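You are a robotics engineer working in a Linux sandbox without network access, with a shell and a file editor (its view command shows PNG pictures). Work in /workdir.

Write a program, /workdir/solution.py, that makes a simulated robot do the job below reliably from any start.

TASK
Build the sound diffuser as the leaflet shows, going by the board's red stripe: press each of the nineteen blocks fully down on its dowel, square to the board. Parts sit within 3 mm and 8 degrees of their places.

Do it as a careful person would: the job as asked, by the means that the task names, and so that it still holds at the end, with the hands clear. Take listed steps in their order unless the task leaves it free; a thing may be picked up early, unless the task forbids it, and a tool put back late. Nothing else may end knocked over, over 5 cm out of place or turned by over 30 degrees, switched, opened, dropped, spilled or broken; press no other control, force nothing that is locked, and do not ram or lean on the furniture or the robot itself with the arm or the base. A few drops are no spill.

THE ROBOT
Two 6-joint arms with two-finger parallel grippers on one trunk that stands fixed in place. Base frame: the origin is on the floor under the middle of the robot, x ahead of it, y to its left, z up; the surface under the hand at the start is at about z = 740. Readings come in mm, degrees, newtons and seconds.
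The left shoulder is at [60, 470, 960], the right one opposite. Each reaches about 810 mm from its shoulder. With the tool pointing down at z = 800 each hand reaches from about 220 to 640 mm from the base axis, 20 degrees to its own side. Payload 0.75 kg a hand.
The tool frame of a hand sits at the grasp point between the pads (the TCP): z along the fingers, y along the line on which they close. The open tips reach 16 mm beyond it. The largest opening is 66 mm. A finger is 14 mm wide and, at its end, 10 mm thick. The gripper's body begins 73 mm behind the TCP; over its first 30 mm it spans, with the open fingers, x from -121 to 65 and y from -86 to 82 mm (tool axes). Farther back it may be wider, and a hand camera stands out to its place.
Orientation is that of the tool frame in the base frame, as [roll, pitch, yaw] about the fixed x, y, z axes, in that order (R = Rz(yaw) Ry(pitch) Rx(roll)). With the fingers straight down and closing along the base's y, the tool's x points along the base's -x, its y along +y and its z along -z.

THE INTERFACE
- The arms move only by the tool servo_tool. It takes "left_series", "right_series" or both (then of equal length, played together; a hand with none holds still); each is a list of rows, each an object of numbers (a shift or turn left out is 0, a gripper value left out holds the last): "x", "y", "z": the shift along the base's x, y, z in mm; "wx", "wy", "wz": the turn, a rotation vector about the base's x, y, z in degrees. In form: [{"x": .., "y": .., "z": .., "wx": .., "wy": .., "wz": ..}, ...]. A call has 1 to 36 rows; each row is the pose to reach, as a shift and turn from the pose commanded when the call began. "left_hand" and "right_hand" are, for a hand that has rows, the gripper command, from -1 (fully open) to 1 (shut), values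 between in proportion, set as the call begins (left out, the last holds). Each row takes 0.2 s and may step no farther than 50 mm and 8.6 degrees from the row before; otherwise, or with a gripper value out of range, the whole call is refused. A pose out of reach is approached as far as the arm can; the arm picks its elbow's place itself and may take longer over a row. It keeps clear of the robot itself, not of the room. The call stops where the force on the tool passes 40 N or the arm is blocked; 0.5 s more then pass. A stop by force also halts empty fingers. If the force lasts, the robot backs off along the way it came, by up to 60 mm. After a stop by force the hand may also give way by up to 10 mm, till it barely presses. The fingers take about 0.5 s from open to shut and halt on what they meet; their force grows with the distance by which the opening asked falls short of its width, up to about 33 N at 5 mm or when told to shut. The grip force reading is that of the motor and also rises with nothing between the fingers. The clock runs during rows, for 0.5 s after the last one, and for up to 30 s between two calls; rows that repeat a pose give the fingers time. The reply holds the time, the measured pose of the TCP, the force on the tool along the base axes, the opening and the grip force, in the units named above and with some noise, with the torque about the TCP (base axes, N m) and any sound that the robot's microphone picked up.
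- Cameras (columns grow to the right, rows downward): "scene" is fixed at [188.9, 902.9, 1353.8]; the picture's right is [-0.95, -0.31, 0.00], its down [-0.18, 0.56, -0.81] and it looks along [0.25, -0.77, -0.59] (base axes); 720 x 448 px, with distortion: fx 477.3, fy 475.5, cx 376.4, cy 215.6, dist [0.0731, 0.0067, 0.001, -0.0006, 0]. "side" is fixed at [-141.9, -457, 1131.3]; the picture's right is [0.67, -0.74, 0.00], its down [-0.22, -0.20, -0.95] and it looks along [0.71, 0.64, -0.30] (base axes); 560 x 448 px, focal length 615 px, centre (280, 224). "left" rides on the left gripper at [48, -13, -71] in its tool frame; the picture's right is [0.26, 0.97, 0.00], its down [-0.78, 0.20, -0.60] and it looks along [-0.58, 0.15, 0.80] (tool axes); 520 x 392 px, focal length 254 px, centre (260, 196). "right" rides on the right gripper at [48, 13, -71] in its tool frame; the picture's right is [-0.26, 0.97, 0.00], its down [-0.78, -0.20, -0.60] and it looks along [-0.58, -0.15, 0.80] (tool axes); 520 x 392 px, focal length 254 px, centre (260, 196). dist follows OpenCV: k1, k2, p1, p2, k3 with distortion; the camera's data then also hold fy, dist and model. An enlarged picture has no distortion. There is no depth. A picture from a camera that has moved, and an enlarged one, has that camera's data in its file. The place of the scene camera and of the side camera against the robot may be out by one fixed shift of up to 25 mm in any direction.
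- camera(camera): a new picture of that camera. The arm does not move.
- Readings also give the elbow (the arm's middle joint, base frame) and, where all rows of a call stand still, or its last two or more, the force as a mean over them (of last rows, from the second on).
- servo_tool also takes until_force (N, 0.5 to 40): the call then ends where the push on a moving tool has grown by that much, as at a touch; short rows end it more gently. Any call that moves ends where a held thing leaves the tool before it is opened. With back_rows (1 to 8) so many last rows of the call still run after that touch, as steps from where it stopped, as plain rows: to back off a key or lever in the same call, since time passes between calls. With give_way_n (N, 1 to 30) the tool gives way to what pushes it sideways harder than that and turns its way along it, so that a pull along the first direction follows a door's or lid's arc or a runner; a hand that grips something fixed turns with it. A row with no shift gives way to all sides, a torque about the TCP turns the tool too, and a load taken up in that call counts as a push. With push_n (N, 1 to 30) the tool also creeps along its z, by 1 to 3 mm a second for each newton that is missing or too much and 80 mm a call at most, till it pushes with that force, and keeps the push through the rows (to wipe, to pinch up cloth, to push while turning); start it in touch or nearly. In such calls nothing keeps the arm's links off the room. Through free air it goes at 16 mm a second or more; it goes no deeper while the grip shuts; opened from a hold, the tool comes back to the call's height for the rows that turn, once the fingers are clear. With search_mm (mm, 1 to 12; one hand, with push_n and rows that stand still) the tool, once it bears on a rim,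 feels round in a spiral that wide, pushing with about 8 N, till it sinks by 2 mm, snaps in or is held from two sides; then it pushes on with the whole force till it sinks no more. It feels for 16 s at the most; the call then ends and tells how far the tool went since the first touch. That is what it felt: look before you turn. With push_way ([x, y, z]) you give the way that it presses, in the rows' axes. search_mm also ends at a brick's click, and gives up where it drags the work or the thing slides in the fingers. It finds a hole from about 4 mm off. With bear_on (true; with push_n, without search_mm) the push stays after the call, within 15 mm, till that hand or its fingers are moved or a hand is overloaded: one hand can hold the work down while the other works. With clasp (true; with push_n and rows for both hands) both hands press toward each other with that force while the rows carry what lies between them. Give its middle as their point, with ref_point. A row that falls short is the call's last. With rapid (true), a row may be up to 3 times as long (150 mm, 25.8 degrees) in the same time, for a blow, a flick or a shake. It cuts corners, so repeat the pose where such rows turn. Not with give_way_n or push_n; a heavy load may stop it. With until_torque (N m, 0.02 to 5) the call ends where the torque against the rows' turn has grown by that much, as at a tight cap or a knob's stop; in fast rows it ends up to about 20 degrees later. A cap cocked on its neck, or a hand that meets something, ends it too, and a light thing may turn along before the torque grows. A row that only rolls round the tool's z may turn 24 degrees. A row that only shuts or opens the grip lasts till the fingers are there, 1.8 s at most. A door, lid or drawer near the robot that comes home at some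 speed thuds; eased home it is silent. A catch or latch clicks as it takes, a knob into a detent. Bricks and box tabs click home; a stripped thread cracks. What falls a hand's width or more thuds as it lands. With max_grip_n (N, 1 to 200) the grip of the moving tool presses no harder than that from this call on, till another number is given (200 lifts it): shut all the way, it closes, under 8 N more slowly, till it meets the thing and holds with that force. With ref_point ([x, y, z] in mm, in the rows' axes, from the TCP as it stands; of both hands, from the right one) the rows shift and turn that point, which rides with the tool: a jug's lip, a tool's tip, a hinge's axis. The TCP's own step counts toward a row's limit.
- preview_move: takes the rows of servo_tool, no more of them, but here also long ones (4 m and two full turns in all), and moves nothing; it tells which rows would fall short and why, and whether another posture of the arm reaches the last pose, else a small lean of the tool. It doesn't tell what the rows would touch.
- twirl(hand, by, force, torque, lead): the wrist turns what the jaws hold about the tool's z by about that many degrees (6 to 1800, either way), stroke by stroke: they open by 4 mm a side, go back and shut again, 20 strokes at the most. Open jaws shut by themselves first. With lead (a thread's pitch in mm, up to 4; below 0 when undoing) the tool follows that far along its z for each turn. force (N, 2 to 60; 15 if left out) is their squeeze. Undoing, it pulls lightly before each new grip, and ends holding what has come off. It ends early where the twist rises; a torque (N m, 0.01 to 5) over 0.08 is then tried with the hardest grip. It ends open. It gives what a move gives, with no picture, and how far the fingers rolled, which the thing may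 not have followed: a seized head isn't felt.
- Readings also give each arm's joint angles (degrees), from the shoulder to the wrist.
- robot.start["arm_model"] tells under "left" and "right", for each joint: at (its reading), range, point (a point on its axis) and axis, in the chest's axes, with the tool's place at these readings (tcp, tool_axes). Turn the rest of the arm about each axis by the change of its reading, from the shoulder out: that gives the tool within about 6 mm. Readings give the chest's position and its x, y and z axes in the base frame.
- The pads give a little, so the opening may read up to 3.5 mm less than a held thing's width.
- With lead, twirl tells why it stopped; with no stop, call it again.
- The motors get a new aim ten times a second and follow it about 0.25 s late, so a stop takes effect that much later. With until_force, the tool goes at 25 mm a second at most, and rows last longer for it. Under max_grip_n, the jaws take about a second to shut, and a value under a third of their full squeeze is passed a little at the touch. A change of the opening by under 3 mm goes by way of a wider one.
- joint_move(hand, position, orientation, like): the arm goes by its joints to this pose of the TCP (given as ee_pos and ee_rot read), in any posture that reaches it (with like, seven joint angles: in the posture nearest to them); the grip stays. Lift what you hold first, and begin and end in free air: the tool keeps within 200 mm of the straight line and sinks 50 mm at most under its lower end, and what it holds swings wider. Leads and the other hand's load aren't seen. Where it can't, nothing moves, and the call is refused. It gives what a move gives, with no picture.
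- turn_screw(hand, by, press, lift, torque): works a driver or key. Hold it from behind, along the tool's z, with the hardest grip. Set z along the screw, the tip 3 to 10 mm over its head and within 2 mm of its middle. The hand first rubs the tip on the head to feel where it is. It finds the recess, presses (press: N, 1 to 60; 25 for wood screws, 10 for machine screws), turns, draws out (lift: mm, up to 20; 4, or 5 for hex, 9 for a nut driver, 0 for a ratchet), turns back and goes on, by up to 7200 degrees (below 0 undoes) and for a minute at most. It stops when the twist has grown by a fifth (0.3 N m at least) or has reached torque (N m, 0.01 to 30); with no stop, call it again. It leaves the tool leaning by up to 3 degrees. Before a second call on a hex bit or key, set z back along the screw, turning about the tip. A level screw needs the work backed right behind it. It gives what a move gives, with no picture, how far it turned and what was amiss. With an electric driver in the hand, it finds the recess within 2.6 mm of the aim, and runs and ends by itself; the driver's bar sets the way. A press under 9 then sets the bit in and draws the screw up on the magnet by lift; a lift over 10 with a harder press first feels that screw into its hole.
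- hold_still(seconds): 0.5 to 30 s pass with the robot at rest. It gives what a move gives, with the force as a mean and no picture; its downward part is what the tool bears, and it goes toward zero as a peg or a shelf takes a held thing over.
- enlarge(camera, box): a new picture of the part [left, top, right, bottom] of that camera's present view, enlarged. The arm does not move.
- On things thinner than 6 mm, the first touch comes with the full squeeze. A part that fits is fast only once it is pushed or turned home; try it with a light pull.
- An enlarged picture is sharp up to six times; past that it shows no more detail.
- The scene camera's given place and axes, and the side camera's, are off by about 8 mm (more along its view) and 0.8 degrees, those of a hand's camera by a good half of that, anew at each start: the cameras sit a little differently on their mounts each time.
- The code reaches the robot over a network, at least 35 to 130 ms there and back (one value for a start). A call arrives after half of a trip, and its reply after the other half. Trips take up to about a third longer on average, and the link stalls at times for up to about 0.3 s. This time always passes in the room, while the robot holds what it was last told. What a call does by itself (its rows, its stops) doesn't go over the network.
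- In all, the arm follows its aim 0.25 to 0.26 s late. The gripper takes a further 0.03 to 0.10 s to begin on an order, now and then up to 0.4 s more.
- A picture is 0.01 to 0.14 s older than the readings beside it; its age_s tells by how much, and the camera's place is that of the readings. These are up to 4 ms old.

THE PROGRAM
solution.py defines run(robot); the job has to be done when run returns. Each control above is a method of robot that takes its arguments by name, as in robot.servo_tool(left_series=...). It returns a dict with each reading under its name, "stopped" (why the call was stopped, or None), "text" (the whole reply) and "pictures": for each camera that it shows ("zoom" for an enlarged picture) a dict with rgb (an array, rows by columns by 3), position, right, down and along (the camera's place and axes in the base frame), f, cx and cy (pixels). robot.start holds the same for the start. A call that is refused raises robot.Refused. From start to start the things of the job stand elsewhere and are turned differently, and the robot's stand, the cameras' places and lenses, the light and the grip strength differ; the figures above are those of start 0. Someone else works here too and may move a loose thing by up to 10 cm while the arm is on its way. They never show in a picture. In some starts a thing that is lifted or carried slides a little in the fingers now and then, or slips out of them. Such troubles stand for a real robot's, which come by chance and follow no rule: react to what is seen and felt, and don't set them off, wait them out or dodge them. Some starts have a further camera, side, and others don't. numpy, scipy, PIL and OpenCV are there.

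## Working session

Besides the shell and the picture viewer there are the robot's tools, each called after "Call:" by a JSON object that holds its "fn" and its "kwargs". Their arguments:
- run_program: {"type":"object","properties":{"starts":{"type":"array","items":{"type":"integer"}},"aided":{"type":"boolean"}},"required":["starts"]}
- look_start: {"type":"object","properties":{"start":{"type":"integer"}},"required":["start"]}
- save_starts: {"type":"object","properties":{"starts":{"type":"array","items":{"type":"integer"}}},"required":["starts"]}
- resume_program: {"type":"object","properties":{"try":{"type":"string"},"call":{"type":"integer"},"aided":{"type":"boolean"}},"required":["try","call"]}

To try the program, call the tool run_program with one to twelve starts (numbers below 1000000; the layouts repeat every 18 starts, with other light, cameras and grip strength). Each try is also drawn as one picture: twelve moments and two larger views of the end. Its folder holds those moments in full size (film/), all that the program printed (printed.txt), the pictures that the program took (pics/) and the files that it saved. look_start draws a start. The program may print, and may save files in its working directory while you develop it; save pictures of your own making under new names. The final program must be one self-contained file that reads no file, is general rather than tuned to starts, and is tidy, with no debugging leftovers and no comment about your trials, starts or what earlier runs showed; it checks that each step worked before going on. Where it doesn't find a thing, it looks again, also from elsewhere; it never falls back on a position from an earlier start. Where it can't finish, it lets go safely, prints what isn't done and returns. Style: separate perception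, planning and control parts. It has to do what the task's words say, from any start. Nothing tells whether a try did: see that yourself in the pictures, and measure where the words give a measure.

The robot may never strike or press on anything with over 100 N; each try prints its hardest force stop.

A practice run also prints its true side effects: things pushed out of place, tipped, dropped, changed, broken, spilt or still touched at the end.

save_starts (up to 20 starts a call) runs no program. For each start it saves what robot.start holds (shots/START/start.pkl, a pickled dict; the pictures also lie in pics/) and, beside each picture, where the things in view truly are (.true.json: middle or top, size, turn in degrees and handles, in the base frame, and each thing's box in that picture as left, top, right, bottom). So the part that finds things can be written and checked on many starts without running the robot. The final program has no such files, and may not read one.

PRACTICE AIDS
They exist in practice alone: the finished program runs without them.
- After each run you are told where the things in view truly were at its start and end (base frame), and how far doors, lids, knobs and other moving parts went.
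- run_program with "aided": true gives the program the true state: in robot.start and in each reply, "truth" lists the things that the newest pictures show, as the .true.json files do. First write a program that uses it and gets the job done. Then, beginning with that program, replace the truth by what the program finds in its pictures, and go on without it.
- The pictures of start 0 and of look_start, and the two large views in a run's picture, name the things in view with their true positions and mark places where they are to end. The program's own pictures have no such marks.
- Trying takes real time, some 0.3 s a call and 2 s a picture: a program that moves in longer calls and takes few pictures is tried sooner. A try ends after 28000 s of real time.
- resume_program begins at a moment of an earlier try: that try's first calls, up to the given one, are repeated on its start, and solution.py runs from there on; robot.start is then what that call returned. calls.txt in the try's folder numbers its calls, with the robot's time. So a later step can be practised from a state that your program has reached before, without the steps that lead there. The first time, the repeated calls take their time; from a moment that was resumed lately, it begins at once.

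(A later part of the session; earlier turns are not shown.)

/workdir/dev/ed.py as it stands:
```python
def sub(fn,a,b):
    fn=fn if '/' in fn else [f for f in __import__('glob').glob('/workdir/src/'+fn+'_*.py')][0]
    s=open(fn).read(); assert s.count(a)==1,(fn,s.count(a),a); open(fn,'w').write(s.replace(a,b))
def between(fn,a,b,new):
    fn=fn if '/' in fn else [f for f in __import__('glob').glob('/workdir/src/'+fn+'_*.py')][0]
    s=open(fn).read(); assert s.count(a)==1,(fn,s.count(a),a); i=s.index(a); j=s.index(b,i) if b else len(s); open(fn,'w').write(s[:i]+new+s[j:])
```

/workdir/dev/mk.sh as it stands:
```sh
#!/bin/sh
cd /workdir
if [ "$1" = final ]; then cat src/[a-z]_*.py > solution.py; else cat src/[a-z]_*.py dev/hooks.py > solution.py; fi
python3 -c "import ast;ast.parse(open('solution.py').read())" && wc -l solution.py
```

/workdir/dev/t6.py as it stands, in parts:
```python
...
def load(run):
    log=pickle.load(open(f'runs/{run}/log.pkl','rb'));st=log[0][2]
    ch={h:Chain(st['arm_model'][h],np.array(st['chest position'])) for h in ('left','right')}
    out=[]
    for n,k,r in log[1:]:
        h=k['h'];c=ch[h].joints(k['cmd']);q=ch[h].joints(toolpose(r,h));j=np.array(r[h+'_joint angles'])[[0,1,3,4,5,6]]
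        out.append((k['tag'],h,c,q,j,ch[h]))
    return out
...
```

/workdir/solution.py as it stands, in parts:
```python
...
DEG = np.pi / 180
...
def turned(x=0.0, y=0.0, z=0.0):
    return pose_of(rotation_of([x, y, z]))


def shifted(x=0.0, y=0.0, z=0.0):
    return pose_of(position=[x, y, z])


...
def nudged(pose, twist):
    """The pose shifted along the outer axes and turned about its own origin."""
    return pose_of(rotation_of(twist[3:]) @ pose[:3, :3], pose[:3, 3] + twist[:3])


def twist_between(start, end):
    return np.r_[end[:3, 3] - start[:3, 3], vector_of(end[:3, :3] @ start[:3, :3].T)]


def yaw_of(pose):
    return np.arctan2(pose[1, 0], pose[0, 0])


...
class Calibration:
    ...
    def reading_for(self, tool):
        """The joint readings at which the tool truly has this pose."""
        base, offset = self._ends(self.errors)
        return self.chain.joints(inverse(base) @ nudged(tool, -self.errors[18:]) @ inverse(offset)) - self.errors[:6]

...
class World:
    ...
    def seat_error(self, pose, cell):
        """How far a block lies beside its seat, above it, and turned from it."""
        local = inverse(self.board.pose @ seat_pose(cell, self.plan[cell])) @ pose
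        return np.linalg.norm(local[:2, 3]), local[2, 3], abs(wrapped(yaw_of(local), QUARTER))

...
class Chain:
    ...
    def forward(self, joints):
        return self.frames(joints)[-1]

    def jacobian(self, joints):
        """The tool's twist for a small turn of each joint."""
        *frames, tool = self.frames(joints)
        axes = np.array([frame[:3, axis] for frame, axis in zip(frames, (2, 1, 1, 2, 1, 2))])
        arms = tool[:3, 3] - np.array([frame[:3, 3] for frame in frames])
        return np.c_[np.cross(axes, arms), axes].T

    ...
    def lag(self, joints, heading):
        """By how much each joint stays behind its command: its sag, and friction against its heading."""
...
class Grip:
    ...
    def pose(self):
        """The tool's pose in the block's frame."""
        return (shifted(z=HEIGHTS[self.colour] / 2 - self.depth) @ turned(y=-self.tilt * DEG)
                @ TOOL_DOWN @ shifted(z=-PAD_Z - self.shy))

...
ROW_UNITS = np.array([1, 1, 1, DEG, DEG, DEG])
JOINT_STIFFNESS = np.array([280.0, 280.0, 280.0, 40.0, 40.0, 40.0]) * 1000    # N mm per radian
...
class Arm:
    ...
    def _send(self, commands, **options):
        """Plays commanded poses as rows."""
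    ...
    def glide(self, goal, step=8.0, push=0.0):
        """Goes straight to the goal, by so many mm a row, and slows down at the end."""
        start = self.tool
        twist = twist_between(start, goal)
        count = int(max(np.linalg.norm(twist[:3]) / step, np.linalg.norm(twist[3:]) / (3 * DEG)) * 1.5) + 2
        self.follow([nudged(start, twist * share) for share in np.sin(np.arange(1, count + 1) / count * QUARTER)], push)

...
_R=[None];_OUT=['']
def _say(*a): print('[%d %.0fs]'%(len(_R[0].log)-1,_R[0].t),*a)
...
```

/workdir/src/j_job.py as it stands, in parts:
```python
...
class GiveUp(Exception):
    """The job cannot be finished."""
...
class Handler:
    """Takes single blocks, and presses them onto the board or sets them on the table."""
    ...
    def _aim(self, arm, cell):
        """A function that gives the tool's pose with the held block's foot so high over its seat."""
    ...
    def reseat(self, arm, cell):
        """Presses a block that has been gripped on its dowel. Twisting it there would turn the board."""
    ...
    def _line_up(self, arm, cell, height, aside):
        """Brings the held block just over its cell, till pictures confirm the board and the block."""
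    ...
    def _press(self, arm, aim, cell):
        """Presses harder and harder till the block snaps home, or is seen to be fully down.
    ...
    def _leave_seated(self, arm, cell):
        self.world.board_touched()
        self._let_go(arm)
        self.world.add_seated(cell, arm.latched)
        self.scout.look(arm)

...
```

Call:
{"fn": "run_program", "kwargs": {"starts": [300,301,302,303], "aided": true}}

```text
start 300: the program ran to its end; ended at 325 s after 115 calls; force stops 0; side effects: none; picture: runs/022_start300/film.png
truly, at the start (base frame, mm): diffuser board middle [421.0, 221.0, 755.0], turned -91.0 degrees; short diffuser block middle [459.0, 379.0, 752.0], turned -62.0 degrees; short diffuser block middle [318.0, -48.0, 752.0], turned -104.0 degrees; short diffuser block middle [338.0, 376.0, 752.0], turned -114.0 degrees; short diffuser block middle [384.0, -141.0, 752.0], turned -167.0 degrees; short diffuser block middle [325.0, 36.0, 752.0], turned -166.0 degrees; medium diffuser block middle [346.0, 527.0, 765.0], turned 82.0 degrees; medium diffuser block middle [473.0, 470.0, 765.0], turned 75.0 degrees; medium diffuser block middle [461.0, -166.0, 765.0], turned 110.0 degrees; medium diffuser block middle [358.0, 437.0, 765.0], turned -80.0 degrees; medium diffuser block middle [392.0, 74.0, 765.0], turned -121.0 degrees; long diffuser block middle [457.0, -68.0, 777.0], turned 164.0 degrees; long diffuser block middle [614.0, 106.0, 777.0], turned 143.0 degrees; long diffuser block middle [442.0, 541.0, 777.0], turned -115.0 degrees; long diffuser block middle [390.0, -46.0, 777.0], turned -126.0 degrees; long diffuser block middle [638.0, 466.0, 777.0], turned 93.0 degrees
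truly, at the end (base frame, mm): diffuser board middle [471.0, 221.0, 755.0], turned 164.0 degrees; short diffuser block middle [316.0, 82.0, 752.0], turned -177.0 degrees; short diffuser block middle [318.0, -48.0, 752.0], turned -104.0 degrees; short diffuser block middle [338.0, 376.0, 752.0], turned -114.0 degrees; short diffuser block middle [384.0, -141.0, 752.0], turned -167.0 degrees; short diffuser block middle [484.0, 138.0, 771.0], turned 163.0 degrees; medium diffuser block middle [346.0, 527.0, 765.0], turned 82.0 degrees; medium diffuser block middle [473.0, 470.0, 765.0], turned 75.0 degrees; medium diffuser block middle [461.0, -166.0, 765.0], turned 110.0 degrees; medium diffuser block middle [358.0, 437.0, 765.0], turned -80.0 degrees; medium diffuser block middle [392.0, 74.0, 765.0], turned -121.0 degrees; long diffuser block middle [457.0, -68.0, 777.0], turned 164.0 degrees; long diffuser block middle [614.0, 106.0, 777.0], turned 143.0 degrees; long diffuser block middle [442.0, 541.0, 777.0], turned -115.0 degrees; long diffuser block middle [390.0, -46.0, 777.0], turned -126.0 degrees; long diffuser block middle [638.0, 466.0, 777.0], turned 93.0 degrees

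start 301: the program ran to its end; ended at 298 s after 80 calls; force stops 1, the hardest at 40 N; side effects: none; picture: runs/022_start301/film.png
truly, at the start (base frame, mm): diffuser board middle [427.0, 214.0, 755.0], turned -90.0 degrees; short diffuser block middle [389.0, 366.0, 752.0], turned -17.0 degrees; short diffuser block middle [329.0, 6.0, 752.0], turned -83.0 degrees; short diffuser block middle [312.0, 383.0, 752.0], turned 166.0 degrees; short diffuser block middle [308.0, -51.0, 752.0], turned 99.0 degrees; short diffuser block middle [273.0, 190.0, 752.0], turned 2.0 degrees; medium diffuser block middle [298.0, 515.0, 765.0], turned -155.0 degrees; medium diffuser block middle [388.0, 445.0, 765.0], turned -97.0 degrees; medium diffuser block middle [383.0, -151.0, 765.0], turned 22.0 degrees; medium diffuser block middle [301.0, 445.0, 765.0], turned 160.0 degrees; medium diffuser block middle [285.0, 123.0, 765.0], turned -68.0 degrees; long diffuser block middle [446.0, -140.0, 777.0], turned -120.0 degrees; long diffuser block middle [518.0, 37.0, 777.0], turned -169.0 degrees; long diffuser block middle [465.0, 575.0, 777.0], turned -167.0 degrees; long diffuser block middle [448.0, 71.0, 777.0], turned -85.0 degrees; long diffuser block middle [499.0, 452.0, 777.0], turned -111.0 degrees
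truly, at the end (base frame, mm): diffuser board middle [344.0, 211.0, 772.0], turned -57.0 degrees; short diffuser block middle [534.0, 546.0, 752.0], turned 100.0 degrees; short diffuser block middle [329.0, 6.0, 752.0], turned -83.0 degrees; short diffuser block middle [312.0, 383.0, 752.0], turned 166.0 degrees; short diffuser block middle [308.0, -51.0, 752.0], turned 99.0 degrees; short diffuser block middle [273.0, 192.0, 753.0], turned 0.0 degrees; medium diffuser block middle [298.0, 515.0, 765.0], turned -155.0 degrees; medium diffuser block middle [388.0, 445.0, 765.0], turned -97.0 degrees; medium diffuser block middle [383.0, -151.0, 765.0], turned 22.0 degrees; medium diffuser block middle [301.0, 445.0, 765.0], turned 160.0 degrees; medium diffuser block middle [273.0, 32.0, 765.0], turned 75.0 degrees; long diffuser block middle [446.0, -140.0, 777.0], turned -120.0 degrees; long diffuser block middle [518.0, 37.0, 777.0], turned -169.0 degrees; long diffuser block middle [465.0, 575.0, 777.0], turned -167.0 degrees; long diffuser block middle [448.0, 71.0, 777.0], turned -85.0 degrees; long diffuser block middle [499.0, 452.0, 777.0], turned -111.0 degrees

start 302: the program ran to its end; ended at 615 s after 199 calls; force stops 0; side effects: none; picture: runs/022_start302/film.png
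truly, at the start (base frame, mm): diffuser board middle [416.0, 180.0, 755.0], turned -90.0 degrees; short diffuser block middle [368.0, 323.0, 752.0], turned -113.0 degrees; short diffuser block middle [292.0, -63.0, 752.0], turned -95.0 degrees; short diffuser block middle [280.0, 336.0, 752.0], turned -86.0 degrees; short diffuser block middle [385.0, -239.0, 752.0], turned 99.0 degrees; short diffuser block middle [297.0, 26.0, 752.0], turned -98.0 degrees; medium diffuser block middle [313.0, 459.0, 765.0], turned -53.0 degrees; medium diffuser block middle [373.0, 382.0, 765.0], turned -102.0 degrees; medium diffuser block middle [494.0, -192.0, 765.0], turned 155.0 degrees; medium diffuser block middle [295.0, 393.0, 765.0], turned -83.0 degrees; medium diffuser block middle [376.0, 34.0, 765.0], turned -82.0 degrees; long diffuser block middle [447.0, -121.0, 777.0], turned -55.0 degrees; long diffuser block middle [469.0, 10.0, 777.0], turned -5.0 degrees; long diffuser block middle [374.0, 508.0, 777.0], turned -105.0 degrees; long diffuser block middle [384.0, -70.0, 777.0], turned -55.0 degrees; long diffuser block middle [414.0, 444.0, 777.0], turned -91.0 degrees
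truly, at the end (base frame, mm): diffuser board middle [371.0, 219.0, 755.0], turned -56.0 degrees; short diffuser block middle [404.0, 242.0, 771.0], turned -146.0 degrees; short diffuser block middle [334.0, 151.0, 771.0], turned 34.0 degrees; short diffuser block middle [414.0, 162.0, 771.0], turned 124.0 degrees; short diffuser block middle [304.0, 261.0, 771.0], turned -56.0 degrees; short diffuser block middle [413.0, 292.0, 771.0], turned 124.0 degrees; medium diffuser block middle [313.0, 459.0, 765.0], turned -53.0 degrees; medium diffuser block middle [373.0, 382.0, 765.0], turned -102.0 degrees; medium diffuser block middle [494.0, -192.0, 765.0], turned 155.0 degrees; medium diffuser block middle [295.0, 393.0, 765.0], turned -83.0 degrees; medium diffuser block middle [376.0, 34.0, 765.0], turned -82.0 degrees; long diffuser block middle [447.0, -121.0, 777.0], turned -55.0 degrees; long diffuser block middle [469.0, 10.0, 777.0], turned -5.0 degrees; long diffuser block middle [374.0, 508.0, 777.0], turned -105.0 degrees; long diffuser block middle [384.0, -70.0, 777.0], turned -55.0 degrees; long diffuser block middle [414.0, 444.0, 777.0], turned -91.0 degrees

start 303: the program ran to its end; ended at 378 s after 122 calls; force stops 3, the hardest at 40 N; side effects: diffuser board is still touched; diffuser block1 is still touched; picture: runs/022_start303/film.png
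truly, at the start (base frame, mm): diffuser board middle [405.0, 74.0, 755.0], turned -93.0 degrees; short diffuser block middle [414.0, 235.0, 752.0], turned -148.0 degrees; short diffuser block middle [305.0, -152.0, 752.0], turned -173.0 degrees; short diffuser block middle [287.0, 235.0, 752.0], turned 103.0 degrees; short diffuser block middle [390.0, -325.0, 752.0], turned -9.0 degrees; short diffuser block middle [296.0, -93.0, 752.0], turned 47.0 degrees; medium diffuser block middle [353.0, 407.0, 765.0], turned -150.0 degrees; medium diffuser block middle [328.0, 293.0, 765.0], turned -74.0 degrees; medium diffuser block middle [379.0, -243.0, 765.0], turned 130.0 degrees; medium diffuser block middle [349.0, 217.0, 765.0], turned -95.0 degrees; medium diffuser block middle [394.0, -73.0, 765.0], turned 80.0 degrees; long diffuser block middle [427.0, -141.0, 777.0], turned 170.0 degrees; long diffuser block middle [515.0, -71.0, 777.0], turned -179.0 degrees; long diffuser block middle [412.0, 386.0, 777.0], turned -105.0 degrees; long diffuser block middle [371.0, -158.0, 777.0], turned -94.0 degrees; long diffuser block middle [444.0, 310.0, 777.0], turned 149.0 degrees
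truly, at the end (base frame, mm): diffuser board middle [65.0, -140.0, 137.0], turned -155.0 degrees; short diffuser block middle [52.0, -111.0, 166.0], turned 40.0 degrees; short diffuser block middle [305.0, -152.0, 752.0], turned -173.0 degrees; short diffuser block middle [321.0, -211.0, 752.0], turned 135.0 degrees; short diffuser block middle [390.0, -325.0, 752.0], turned -9.0 degrees; short diffuser block middle [363.0, -102.0, 752.0], turned 58.0 degrees; medium diffuser block middle [353.0, 407.0, 765.0], turned -150.0 degrees; medium diffuser block middle [328.0, 293.0, 765.0], turned -74.0 degrees; medium diffuser block middle [379.0, -243.0, 765.0], turned 130.0 degrees; medium diffuser block middle [349.0, 217.0, 765.0], turned -95.0 degrees; medium diffuser block middle [394.0, -73.0, 765.0], turned 82.0 degrees; long diffuser block middle [427.0, -141.0, 777.0], turned 170.0 degrees; long diffuser block middle [515.0, -71.0, 777.0], turned -179.0 degrees; long diffuser block middle [412.0, 386.0, 777.0], turned -105.0 degrees; long diffuser block middle [389.0, -162.0, 777.0], turned -76.0 degrees; long diffuser block middle [444.0, 310.0, 777.0], turned 149.0 degrees
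```

```bash
cd /workdir; for s in 302 300; do grep -n -A32 "SABOTAGE turned" runs/022_start$s/printed.txt | grep -v "hole" | sed -n 8,50p | cut -c1-170; echo; done
```

```text
28-[46 125s]   glide z796.5  [-0.03 -0.28 -0.43  0.07  0.18 -0.12] [ 2.3 -3.7 -6. ]  
29-[47 126s]   glide z786.5  [ 0.27  0.47  1.35  0.03 -0.06 -0.01] [-0.2 -0.2  3.2]  
30-[48 128s]   glide z778.5 5.0 [-0.03  0.27  1.49 -0.04 -0.11 -0.03] [-0.4  0.  12.8] L snap
31-[50 132s]   glide z822.4  [ 0.41 -0.23  0.67 -0.03 -0.1  -0.18] [ 2.8 -4.2 -5.6] L 
32-[51 132s]  look l 1 [ 0.07 -0.44  0.03 -0.01 -0.03  0.02] 305 0.95 [0, 0, 0, 0]  0.2s
33-[51 132s] SEATED (2, 0) [ 0.12  0.63 11.77] True
34-[51 132s] BOARD [413.35 177.59 739.87] -90.12174754352186
35-[54 140s]  look l 1 [ 0.16  0.03  0.02  0.03 -0.01  0.06] 555 0.94 [0, 0, 0, 0]  0.2s
36-[55 142s]   glide z810.6  [ 0.02 -0.42  0.53  0.02  0.07  0.22] [-0.2 -1.1  4.2] L 
37-[56 144s]   glide z790.4  [ 0.02 -0.4   0.97  0.06  0.08  0.02] [ 1.9 -1.3  3.5] L 
38-[57 144s] MEND (2, 0)
39-[58 147s]   glide z810.1  [-2.58  2.42 -7.63  0.68  0.54 -0.36] [  3.3  -2.4 -11.2] L 
40-[60 153s]  load [ -1.72  -0.28   0.95   1.82 -10.86   0.24] 0.94
41-[60 153s]  look l 1 [-0.07  0.11 -0.08 -0.05  0.04 -0.02] 218 0.95 [0, 0, 0, 0]  1.2s
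42-[62 158s]   glide z809.3  [ 1.11 -0.56  1.67 -0.24 -0.41  0.13] [-1.5  0.7  2.5]  
43-[63 159s]   glide z809.3  [ 0.23  0.51 -0.13  0.15  0.01  0.03] [-8.9  8.2  1.9]  
44-[64 159s]  load [-0.13  0.13  0.28 -0.08 -0.24 -0.04] 0.99
45-[64 159s]  look l 1 [ 0.22  0.12 -0.06 -0.   -0.08  0.03] 182 0.91 [0, 0, 0, 0]  0.2s
46-[65 160s]   glide z808.5  [-0.91 -0.03 -1.63  0.14  0.17 -0.06] [-8.7  6.6  1.8]  
47-[66 161s]   glide z808.5  [-0.2  -0.29 -0.54  0.03  0.46 -0.11] [ 0.  -0.2 -4.6]  
48-[67 163s]   glide z798.5  [ 0.49 -0.46  1.12 -0.04 -0.22 -0.02] [ 1.7 -1.1  2.5]  
49-[68 165s]   glide z790.5 5.0 [ 0.37 -0.07  1.59 -0.11  0.03 -0.06] [-5.8  5.5 13.2] L snap
50-[70 168s]   glide z823.9  [ 0.68  0.58 -0.44  0.25 -0.07 -0.04] [ 1.9 -1.1 -5.6] L 
51-[71 168s]  look l 1 [-0.01 -0.14  0.15  0.01 -0.01  0.  ] 346 0.91 [0, 0, 0, 0]  0.2s
52-[71 168s] SEATED (2, 0) [0.1  0.46 0.14] True
53-[71 168s] BOARD [391.54 170.57 739.75] -70.88787073522292
--
58:[78 186s] SABOTAGE turned (0, 1) -29.999999999999996
59-[80 190s]  load [-0.    0.22 -1.    1.23  0.99 -0.42] 0.96
60-[80 190s]  look l 1 [-0.11 -0.46  0.02  0.05  0.02  0.06] 448 0.89 [0, 0, 0, 0]  0.2s
61-[82 194s]   glide z796.9  [ 0.4  -0.4   0.78 -0.25 -0.19  0.12] [-1.3  1.2  3.5]  
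62-[83 194s]  load [ 0.04 -0.06 -0.09  0.03  0.08  0.07] 1.00
63-[83 194s]  look l 1 [-0.05  0.15 -0.01  0.03 -0.04 -0.  ] 353 0.89 [0, 0, 0, 0]  0.2s
64-[84 195s]   glide z795.8  [-0.02 -0.41  0.26 -0.08 -0.05 -0.14] [-3.4  2.1  2. ]  
65-[85 196s]   glide z785.8  [ 0.22  0.66  0.39 -0.12 -0.07  0.07] [ 1.3 -0.8  2.6]  
66-[86 198s]   glide z777.8 5.0 [0.35 0.25 1.41 0.07 0.09 0.11] [-2.4  2.4 11.9] L snap
67-[88 202s]   glide z821.9  [-0.01  0.62 -0.59  0.2  -0.03 -0.27] [ 1.5 -0.8 -5.6] L 
68-[89 202s]  look l 1 [-0.02  0.14  0.1  -0.02  0.08  0.02] 692 0.91 [0, 0, 0, 0]  0.2s
69-[89 202s] SEATED (0, 1) [ 0.13  0.75 30.23] True
70-[89 202s] BOARD [391.57 170.87 739.74] -70.92105665349305
71-[92 209s]  look l 1 [ 0.05  0.13 -0.1  -0.03  0.04 -0.06] 278 0.98 [0, 0, 0, 0]  0.2s
72-[93 211s]   glide z805.7  [-0.06  0.09 -0.01 -0.12  0.05  0.06] [-0.2  0.1  3.1] L 
73-[94 213s]   glide z780.5  [-0.38  0.59 -0.19  0.04  0.03  0.  ] [-1.2  1.6  3. ] L 

26-[41 104s]   glide z796.5  [-0.32 -0.68  0.13 -0.23  0.   -0.01] [-6.7  3.4  1.7]  
27-[42 105s]   glide z786.5  [-0.83  0.15 -0.04  0.17  0.16  0.11] [-5.4  3.5  4.3]  
28-[43 107s]   glide z778.5 5.0 [-0.22  0.27  2.42 -0.01  0.03  0.12] [-5.8  3.8 15.8] L snap
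29-[45 111s]   glide z822.9  [-1.36  0.54 -1.6   0.19  0.46 -0.08] [ 1.6 -1.5 -6. ] L 
30-[46 111s]  look l 1 [-0.02  0.2  -0.29 -0.01 -0.04 -0.  ] 328 0.94 [0, 0, 0, 0]  0.3s
31-[46 111s] SEATED (-1, 2) [ 0.18  0.9  11.93] True
32-[46 111s] BOARD [422.9  221.66 740.07] -90.25436164828515
33-[49 118s]  look l 1 [ 0.11  0.52 -0.22  0.05 -0.02  0.17] 255 0.91 [0, 0, 0, 0]  0.2s
34-[50 120s]   glide z811.0  [ 0.72  0.28  0.34  0.06 -0.25  0.01] [ 0.5 -1.   3. ] L 
35-[51 122s]   glide z790.9  [ 0.97 -0.33  1.27 -0.04 -0.19 -0.04] [ 1.  -0.6  4.1] L 
36-[52 123s] MEND (-1, 2)
37-[53 126s]   glide z810.2  [-1.4   1.08 -6.8   0.6   0.61  0.48] [  3.   -1.6 -11.7] L 
38-[55 131s]  load [-0.48  0.68  2.57 -3.95  3.67 -0.48] 0.95
39-[55 131s]  look l 1 [ 0.24 -0.09  0.23 -0.06 -0.04 -0.14] 211 0.96 [0, 0, 0, 0]  1.3s
40-[57 140s]   glide z810.8  [ 0.01 -1.11 -0.45  0.04 -0.16 -0.02] [ 1.2 -1.2  2.7]  
41-[58 140s]  load [-0.    0.05  0.17 -0.74 -0.06 -0.1 ] 0.85
42-[58 140s]  look l 1 [-0.08  0.37  0.12  0.09  0.    0.08] 132 0.88 [0, 0, 0, 0]  0.2s
43-[59 142s]   glide z799.9  [ 0.58 -0.43  0.28 -0.13 -0.14 -0.07] [-9.9  4.7  2.2]  
44-[60 144s]   glide z791.9 5.0 [ 0.22 -0.02  1.74 -0.13 -0.34  0.02] [-3.5  1.9 12.7] L snap
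45-[62 147s]   glide z825.7  [-0.35 -0.12  0.23  0.07  0.21  0.06] [ 2.3 -1.4 -5.3] L 
46-[63 147s]  look l 1 [ 0.15 -0.03 -0.3  -0.1   0.04 -0.01] 321 0.93 [0, 0, 0, 0]  0.3s
47-[63 147s] SEATED (-1, 2) [0.11 1.2  0.09] True
48-[63 147s] BOARD [424.77 227.67 740.01] -90.09670316014339
49-[63 147s] MOVE white (np.float64(22.9), array([463., 379., 753.]), 'left', 0, 11, (2, 0), None) 0.4s
50-[67 158s]  look l 1 [-0.63  0.25 -0.39  0.06  0.06 -0.05] 318 0.93 [0, 0, 0, 0]  0.3s
51-[68 160s]   glide z787.1  [ 0.93  0.97  1.94 -0.09 -0.25 -0.08] [-1.5  0.9  3.6] L 
--
53:[70 163s] SABOTAGE turned (2, 0) -29.999999999999996
54-[72 168s]  load [-0.06  0.04 -0.1  -0.57 -0.66 -0.24] 0.90
55-[72 168s]  look l 1 [ 0.1   0.36  0.09 -0.03 -0.02 -0.07] 387 0.90 [0, 0, 0, 0]  0.1s
56-[74 171s]   glide z798.6  [-0.63  0.3  -2.21  0.15  0.16 -0.07] [-3.   2.1  3.4]  
57-[75 171s]  load [ 0.05 -0.07 -0.08  0.18  0.04 -0.07] 0.91
58-[75 171s]  look l 1 [-0.    0.1   0.03 -0.07  0.05  0.02] 227 0.86 [0, 0, 0, 0]  0.1s
59-[76 173s]   glide z797.4  [-0.13 -0.61 -0.49 -0.1   0.12  0.14] [ 0.2  1.  -4.6]  
60-[77 174s]   glide z787.4  [ 0.12 -0.28  0.53 -0.06 -0.02  0.16] [ 0.2 -0.6  3.7]  
61-[78 176s]   glide z779.4 5.0 [-0.14 -0.06  1.79 -0.06 -0.03 -0.03] [ 0.5 -0.9 14.4] L snap
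62-[80 180s]   glide z822.3  [-0.55  0.1  -0.44  0.07  0.2  -0.18] [ 1.  -0.9 -6. ] L 
63-[81 180s]  look l 1 [ 0.03 -0.35  0.36  0.07 -0.02  0.01] 465 0.88 [0, 0, 0, 0]  0.2s
64-[81 180s] SEATED (2, 0) [ 0.16  1.21 29.9 ] True
65-[81 180s] BOARD [423.88 227.37 739.93] -90.29741348486627
66-[84 182s]  look l 1 [-0.11  0.04 -0.2   0.02  0.   -0.  ] 463 0.90 [0, 0, 0, 0]  0.2s
67-[85 184s]   glide z806.4  [-0.89  0.64 -0.58  0.05  0.01 -0.11] [0.9 0.1 3.2] L 
68-[86 186s]   glide z781.3  [-1.47  1.55 -2.5   0.32  0.19 -0.17] [-4.6  3.3  2.7] L 
```

```bash
cd /workdir; grep -n -B22 -A8 -m1 "MEND" runs/021_start247/printed.txt | grep -v "hole" | cut -c1-170; python3 - <<'E'
import pickle,re
L=pickle.load(open('/workdir/runs/021_start247/log.pkl','rb'))
for i,(n,k,r) in enumerate(L):
    h=re.findall(r'heard: (.*)',r.get('text',''))
    if h: print(i,h)
E
```

```text
104-[162 461s] MOVE white (np.float64(66.4), array([360., 601., 757.]), 'left', 52, 11, None, array([370.,  50.])) 1.5s
105-[165 478s] SABOTAGE loose white 76
106-[166 478s]  look l 1 [-0.21 -1.13 -0.03  0.16  0.03 -0.01] 166 0.98 [0, 0, 0, 0]  0.3s
107-[168 483s]  look l 1 [0.48 0.68 0.02 0.02 0.03 0.02] 144 0.97 [1, 0, 0, 0]  0.3s
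108-Trying again: a white block is not free to take where it was
109-[171 493s]  look l 1 [-1.03 -0.38 -0.36 -0.05 -0.05  0.05] 374 0.95 [0, 0, 0, 0]  4.0s
110-[174 507s]  look l 1 [ 0.79  0.01  0.6   0.06  0.07 -0.18] 524 0.95 [0, 0, 0, 0]  0.3s
112-[178 524s]  look l 1 [-0.35  0.76  0.21 -0.07 -0.11  0.08] 1410 0.81 [0, 0, 0, 0]  0.8s
113-[178 524s] MOVE white (np.float64(65.2), array([359., 601., 757.]), 'left', 45, 11, None, array([610., 580.])) 1.5s
114-[181 540s]  look l 1 [-0.12 -1.74 -0.55  0.15  0.14  0.01] 255 0.96 [0, 0, 0, 0]  0.1s
115-[182 542s]   glide z793.9  [ 0.4   0.59  0.21  0.33 -0.18 -0.03] [-3.7 -4.8  4. ]  
116-[183 544s]   glide z762.7  [ 0.66  0.98  0.32  0.25 -0.28 -0.15] [-3.5 -4.5  5.3]  
117-[187 555s]  load [ 0.83  0.16 -0.4  -0.33  0.13 -0.74] 0.91
118-[187 555s]  look l 1 [ 0.33  0.57  0.08 -0.09 -0.09  0.03] 0 0.00 [0, 0, 0, 0]  0.1s
119-[189 558s]   glide z767.9  [-0.23 -0.19  0.86 -0.04  0.25  0.15] [-10.2  -0.4   4. ]  
120-[190 560s]   glide z760.9 2.0 [-0.05 -0.73  0.23 -0.14  0.13  0.08] [-11.3   0.1   6.8]  
121-[192 564s]   glide z803.6  [-1.07  0.34 -0.61  0.11  0.1   0.07] [12.6 -0.6 -6.6]  
122-[193 564s]  look l 1 [ 0.01 -0.02  0.23  0.01  0.01 -0.  ] 42 0.90 [0, 0, 0, 0]  0.2s
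123-[197 574s]  look l 1 [-0.42 -0.82 -0.46  0.03  0.15 -0.22] 355 0.93 [0, 0, 0, 0]  0.1s
124-[198 576s]   glide z806.7  [-0.27 -0.    0.63  0.14  0.   -0.46] [ 1.3 -0.9  4. ]  
125-[199 578s]   glide z781.6  [-0.35 -0.32  0.56  0.1   0.16 -0.29] [ 0.3 -0.4  3.5]  
126:[200 579s] MEND (2, 0)
127-[201 583s]   glide z778.8 5.0 [-0.84 -2.84  1.72  0.93 -0.17 -4.06] [-6.2  6.8  8.6] L snap
128-[203 587s]   glide z823.4  [-1.49  0.55 -1.19  0.15  0.32  0.27] [ 0.2  0.5 -5.7] L 
129-[204 587s]  look l 1 [ 0.11  0.17 -0.14 -0.09 -0.03  0.07] 67 0.84 [0, 0, 0, 0] LOST 1.0s
130-[204 587s] SEATED (2, 0) [0. 0. 0.] True
131-[207 602s]  look l 1 [-0.22 -0.04  0.24  0.01 -0.08  0.1 ] 894 0.86 [0, 0, 0, 0]  1.1s
132-[207 602s] MOVE white (np.float64(25.4), array([310., -52., 752.]), 'left', 0, 11, (0, 1), None) 0.3s
133-[210 614s]  look l 1 [ 0.07 -0.8  -0.32  0.05  0.08 -0.06] 163 0.91 [0, 0, 0, 0]  0.1s
134-[211 616s]   glide z787.0  [ 0.38 -0.58  0.34  0.01 -0.12 -0.1 ] [-1.5  2.6  3. ] L 
41 ['snap']
57 ['thud']
201 ['snap']
222 ['snap']
238 ['snap']
257 ['snap']
274 ['pop']
```

```bash
cd /workdir; cat > /tmp/e.py <<'E'
exec(open('/workdir/dev/ed.py').read())
between('j','    def reseat(self','    def _line_up(','''    def reseat(self, arm, cell):
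        """Squares a block that has been gripped on its dowel, and only then presses it, since it is fast once home."""
        aim = self._aim(arm, cell)
        arm.glide(aim(self.world.seat_error(arm.tool @ arm.load.pose, cell)[1] + 2), 3)
        self._press(arm, aim, cell)
        self._leave_seated(arm, cell)

''')
E
python3 /tmp/e.py; sed -n '/def reseat/,/def _line_up/p' src/j_job.py; cat > dev/x_turn.py <<'E'


# ---- dev: leave one block loose and turned on its dowel; then seat one turned
_T=dict(n=0)
_aim0=Handler._aim
_seat0=Handler.seat
_press0=Handler._press
def _seatT(self,arm,cell):
    W=self.world
    lone=not any(np.abs(np.subtract(cell,o)).max()==1 for o in W.seated)
    if lone and _T['n']<2 and cell not in _T:
        _T['n']+=1;_T[cell]=1;ang=(-33,14)[_T['n']-1]*DEG
        def aimT(s,arm,cell):
            f=_aim0(s,arm,cell)
            def g(h,aside=(0,0)):
                t=f(h,aside);c=(t@arm.load.pose)[:3,3]
                return shifted(*c)@turned(z=ang)@shifted(*-c)@t
            return g
        Handler._aim=aimT;_say('SABOTAGE turned',cell,ang/DEG)
        if _T['n']==1: Handler._press=lambda *a:True
        add=W.add_seated
        def addT(cell,latched):
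            add(cell,latched);W.seated[cell].pose=W.seated[cell].pose@turned(z=ang)
        W.add_seated=addT
        try: _seat0(self,arm,cell)
        finally: Handler._aim=_aim0;del W.add_seated;Handler._press=_press0
        _say('BOARD',W.board.middle,yaw_of(W.board.pose)/DEG)
        return
    _seat0(self,arm,cell);_say('BOARD',W.board.middle,yaw_of(W.board.pose)/DEG)
    if len(W.seated)>=5: raise GiveUp('enough')
Handler.seat=_seatT
_re0=Handler.reseat
def _reT(self,arm,cell):
    W=self.world
    if not arm.latched:
        _re0(self,arm,cell);_say('BOARD',W.board.middle,yaw_of(W.board.pose)/DEG);return
    _say('HEAVY MEND');aim=self._aim(arm,cell);start=shifted(z=-2)@arm.tool
    arm.glide(start,3,22);tw=twist_between(start,aim(-1));cs=[]
    for k in range(1,13):
        a=arm.calibration.reading_for(nudged(start,tw*k/12))
        cs.append(arm.chain.forward(a+arm.chain.lag(a,0)+arm.trim-arm.chain.jacobian(a)[2]*22/JOINT_STIFFNESS))
    arm._send(cs);r=_R[0].log[-1][2];_say('twisted',twist_between(aim(-1),arm.tool)/ROW_UNITS,r[arm.side+'_contact_force'],r[arm.side+'_wrist_torque'],re.findall(r'heard: (.*)',r['text']))
    arm.glide(aim(-1),3,5);self._leave_seated(arm,cell);_say('BOARD',W.board.middle,yaw_of(W.board.pose)/DEG)
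    raise GiveUp('enough')
Handler.reseat=_reT
E
dev/mk.sh; cat dev/x_turn.py >> solution.py
```

```text
    def reseat(self, arm, cell):
        """Squares a block that has been gripped on its dowel, and only then presses it, since it is fast once home."""
        aim = self._aim(arm, cell)
        arm.glide(aim(self.world.seat_error(arm.tool @ arm.load.pose, cell)[1] + 2), 3)
        self._press(arm, aim, cell)
        self._leave_seated(arm, cell)

    def _line_up(self, arm, cell, height, aside):
2613 solution.py
```

Call:
{"fn": "run_program", "kwargs": {"starts": [300,301,302,303], "aided": true}}

```text
start 300: the program ran to its end; ended at 180 s after 89 calls; force stops 0; side effects: none; picture: runs/023_start300/film.png
truly, at the start (base frame, mm): diffuser board middle [421.0, 221.0, 755.0], turned -91.0 degrees; short diffuser block middle [459.0, 379.0, 752.0], turned -62.0 degrees; short diffuser block middle [318.0, -48.0, 752.0], turned -104.0 degrees; short diffuser block middle [338.0, 376.0, 752.0], turned -114.0 degrees; short diffuser block middle [384.0, -141.0, 752.0], turned -167.0 degrees; short diffuser block middle [325.0, 36.0, 752.0], turned -166.0 degrees; medium diffuser block middle [346.0, 527.0, 765.0], turned 82.0 degrees; medium diffuser block middle [473.0, 470.0, 765.0], turned 75.0 degrees; medium diffuser block middle [461.0, -166.0, 765.0], turned 110.0 degrees; medium diffuser block middle [358.0, 437.0, 765.0], turned -80.0 degrees; medium diffuser block middle [392.0, 74.0, 765.0], turned -121.0 degrees; long diffuser block middle [457.0, -68.0, 777.0], turned 164.0 degrees; long diffuser block middle [614.0, 106.0, 777.0], turned 143.0 degrees; long diffuser block middle [442.0, 541.0, 777.0], turned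 -115.0 degrees; long diffuser block middle [390.0, -46.0, 777.0], turned -126.0 degrees; long diffuser block middle [638.0, 466.0, 777.0], turned 93.0 degrees
truly, at the end (base frame, mm): diffuser board middle [426.0, 224.0, 755.0], turned -95.0 degrees; short diffuser block middle [424.0, 152.0, 771.0], turned -81.0 degrees; short diffuser block middle [318.0, -48.0, 752.0], turned -104.0 degrees; short diffuser block middle [338.0, 376.0, 752.0], turned -114.0 degrees; short diffuser block middle [384.0, -141.0, 752.0], turned -167.0 degrees; short diffuser block middle [505.0, 253.0, 771.0], turned -95.0 degrees; medium diffuser block middle [346.0, 527.0, 765.0], turned 82.0 degrees; medium diffuser block middle [473.0, 470.0, 765.0], turned 75.0 degrees; medium diffuser block middle [461.0, -166.0, 765.0], turned 110.0 degrees; medium diffuser block middle [358.0, 437.0, 765.0], turned -80.0 degrees; medium diffuser block middle [392.0, 74.0, 765.0], turned -121.0 degrees; long diffuser block middle [457.0, -68.0, 777.0], turned 164.0 degrees; long diffuser block middle [614.0, 106.0, 777.0], turned 143.0 degrees; long diffuser block middle [442.0, 541.0, 777.0], turned -115.0 degrees; long diffuser block middle [390.0, -46.0, 777.0], turned -126.0 degrees; long diffuser block middle [638.0, 466.0, 777.0], turned 93.0 degrees

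start 301: the program ran to its end; ended at 177 s after 83 calls; force stops 0; side effects: none; picture: runs/023_start301/film.png
truly, at the start (base frame, mm): diffuser board middle [427.0, 214.0, 755.0], turned -90.0 degrees; short diffuser block middle [389.0, 366.0, 752.0], turned -17.0 degrees; short diffuser block middle [329.0, 6.0, 752.0], turned -83.0 degrees; short diffuser block middle [312.0, 383.0, 752.0], turned 166.0 degrees; short diffuser block middle [308.0, -51.0, 752.0], turned 99.0 degrees; short diffuser block middle [273.0, 190.0, 752.0], turned 2.0 degrees; medium diffuser block middle [298.0, 515.0, 765.0], turned -155.0 degrees; medium diffuser block middle [388.0, 445.0, 765.0], turned -97.0 degrees; medium diffuser block middle [383.0, -151.0, 765.0], turned 22.0 degrees; medium diffuser block middle [301.0, 445.0, 765.0], turned 160.0 degrees; medium diffuser block middle [285.0, 123.0, 765.0], turned -68.0 degrees; long diffuser block middle [446.0, -140.0, 777.0], turned -120.0 degrees; long diffuser block middle [518.0, 37.0, 777.0], turned -169.0 degrees; long diffuser block middle [465.0, 575.0, 777.0], turned -167.0 degrees; long diffuser block middle [448.0, 71.0, 777.0], turned -85.0 degrees; long diffuser block middle [499.0, 452.0, 777.0], turned -111.0 degrees
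truly, at the end (base frame, mm): diffuser board middle [430.0, 219.0, 755.0], turned -93.0 degrees; short diffuser block middle [508.0, 250.0, 771.0], turned -3.0 degrees; short diffuser block middle [430.0, 147.0, 771.0], turned 11.0 degrees; short diffuser block middle [312.0, 383.0, 752.0], turned 166.0 degrees; short diffuser block middle [308.0, -51.0, 752.0], turned 99.0 degrees; short diffuser block middle [273.0, 190.0, 752.0], turned 2.0 degrees; medium diffuser block middle [298.0, 515.0, 765.0], turned -155.0 degrees; medium diffuser block middle [388.0, 445.0, 765.0], turned -97.0 degrees; medium diffuser block middle [383.0, -151.0, 765.0], turned 22.0 degrees; medium diffuser block middle [301.0, 445.0, 765.0], turned 160.0 degrees; medium diffuser block middle [285.0, 123.0, 765.0], turned -68.0 degrees; long diffuser block middle [446.0, -140.0, 777.0], turned -120.0 degrees; long diffuser block middle [518.0, 37.0, 777.0], turned -169.0 degrees; long diffuser block middle [465.0, 575.0, 777.0], turned -167.0 degrees; long diffuser block middle [448.0, 71.0, 777.0], turned -85.0 degrees; long diffuser block middle [499.0, 452.0, 777.0], turned -111.0 degrees

start 302: the program ran to its end; ended at 156 s after 63 calls; force stops 0; side effects: none; picture: runs/023_start302/film.png
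truly, at the start (base frame, mm): diffuser board middle [416.0, 180.0, 755.0], turned -90.0 degrees; short diffuser block middle [368.0, 323.0, 752.0], turned -113.0 degrees; short diffuser block middle [292.0, -63.0, 752.0], turned -95.0 degrees; short diffuser block middle [280.0, 336.0, 752.0], turned -86.0 degrees; short diffuser block middle [385.0, -239.0, 752.0], turned 99.0 degrees; short diffuser block middle [297.0, 26.0, 752.0], turned -98.0 degrees; medium diffuser block middle [313.0, 459.0, 765.0], turned -53.0 degrees; medium diffuser block middle [373.0, 382.0, 765.0], turned -102.0 degrees; medium diffuser block middle [494.0, -192.0, 765.0], turned 155.0 degrees; medium diffuser block middle [295.0, 393.0, 765.0], turned -83.0 degrees; medium diffuser block middle [376.0, 34.0, 765.0], turned -82.0 degrees; long diffuser block middle [447.0, -121.0, 777.0], turned -55.0 degrees; long diffuser block middle [469.0, 10.0, 777.0], turned -5.0 degrees; long diffuser block middle [374.0, 508.0, 777.0], turned -105.0 degrees; long diffuser block middle [384.0, -70.0, 777.0], turned -55.0 degrees; long diffuser block middle [414.0, 444.0, 777.0], turned -91.0 degrees
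truly, at the end (base frame, mm): diffuser board middle [403.0, 180.0, 755.0], turned -84.0 degrees; short diffuser block middle [368.0, 323.0, 752.0], turned -113.0 degrees; short diffuser block middle [292.0, -63.0, 752.0], turned -95.0 degrees; short diffuser block middle [414.0, 109.0, 770.0], turned -1.0 degrees; short diffuser block middle [385.0, -239.0, 752.0], turned 99.0 degrees; short diffuser block middle [297.0, 26.0, 752.0], turned -98.0 degrees; medium diffuser block middle [313.0, 459.0, 765.0], turned -53.0 degrees; medium diffuser block middle [373.0, 382.0, 765.0], turned -102.0 degrees; medium diffuser block middle [494.0, -192.0, 765.0], turned 155.0 degrees; medium diffuser block middle [295.0, 393.0, 765.0], turned -83.0 degrees; medium diffuser block middle [376.0, 34.0, 765.0], turned -82.0 degrees; long diffuser block middle [447.0, -121.0, 777.0], turned -55.0 degrees; long diffuser block middle [469.0, 10.0, 777.0], turned -5.0 degrees; long diffuser block middle [374.0, 508.0, 777.0], turned -105.0 degrees; long diffuser block middle [384.0, -70.0, 777.0], turned -55.0 degrees; long diffuser block middle [414.0, 444.0, 777.0], turned -91.0 degrees

start 303: the program ran to its end; ended at 342 s after 121 calls; force stops 0; side effects: none; picture: runs/023_start303/film.png
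truly, at the start (base frame, mm): diffuser board middle [405.0, 74.0, 755.0], turned -93.0 degrees; short diffuser block middle [414.0, 235.0, 752.0], turned -148.0 degrees; short diffuser block middle [305.0, -152.0, 752.0], turned -173.0 degrees; short diffuser block middle [287.0, 235.0, 752.0], turned 103.0 degrees; short diffuser block middle [390.0, -325.0, 752.0], turned -9.0 degrees; short diffuser block middle [296.0, -93.0, 752.0], turned 47.0 degrees; medium diffuser block middle [353.0, 407.0, 765.0], turned -150.0 degrees; medium diffuser block middle [328.0, 293.0, 765.0], turned -74.0 degrees; medium diffuser block middle [379.0, -243.0, 765.0], turned 130.0 degrees; medium diffuser block middle [349.0, 217.0, 765.0], turned -95.0 degrees; medium diffuser block middle [394.0, -73.0, 765.0], turned 80.0 degrees; long diffuser block middle [427.0, -141.0, 777.0], turned 170.0 degrees; long diffuser block middle [515.0, -71.0, 777.0], turned -179.0 degrees; long diffuser block middle [412.0, 386.0, 777.0], turned -105.0 degrees; long diffuser block middle [371.0, -158.0, 777.0], turned -94.0 degrees; long diffuser block middle [444.0, 310.0, 777.0], turned 149.0 degrees
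truly, at the end (base frame, mm): diffuser board middle [468.0, 27.0, 755.0], turned -35.0 degrees; short diffuser block middle [483.0, 109.0, 772.0], turned -96.0 degrees; short diffuser block middle [305.0, -152.0, 752.0], turned -173.0 degrees; short diffuser block middle [529.0, -12.0, 771.0], turned 144.0 degrees; short diffuser block middle [390.0, -325.0, 752.0], turned -9.0 degrees; short diffuser block middle [272.0, 208.0, 752.0], turned 68.0 degrees; medium diffuser block middle [353.0, 407.0, 765.0], turned -150.0 degrees; medium diffuser block middle [328.0, 293.0, 765.0], turned -74.0 degrees; medium diffuser block middle [379.0, -243.0, 765.0], turned 130.0 degrees; medium diffuser block middle [349.0, 217.0, 765.0], turned -95.0 degrees; medium diffuser block middle [484.0, -133.0, 765.0], turned 6.0 degrees; long diffuser block middle [433.0, -155.0, 777.0], turned 167.0 degrees; long diffuser block middle [537.0, -79.0, 777.0], turned 144.0 degrees; long diffuser block middle [412.0, 386.0, 777.0], turned -105.0 degrees; long diffuser block middle [371.0, -158.0, 777.0], turned -94.0 degrees; long diffuser block middle [444.0, 310.0, 777.0], turned 149.0 degrees
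```

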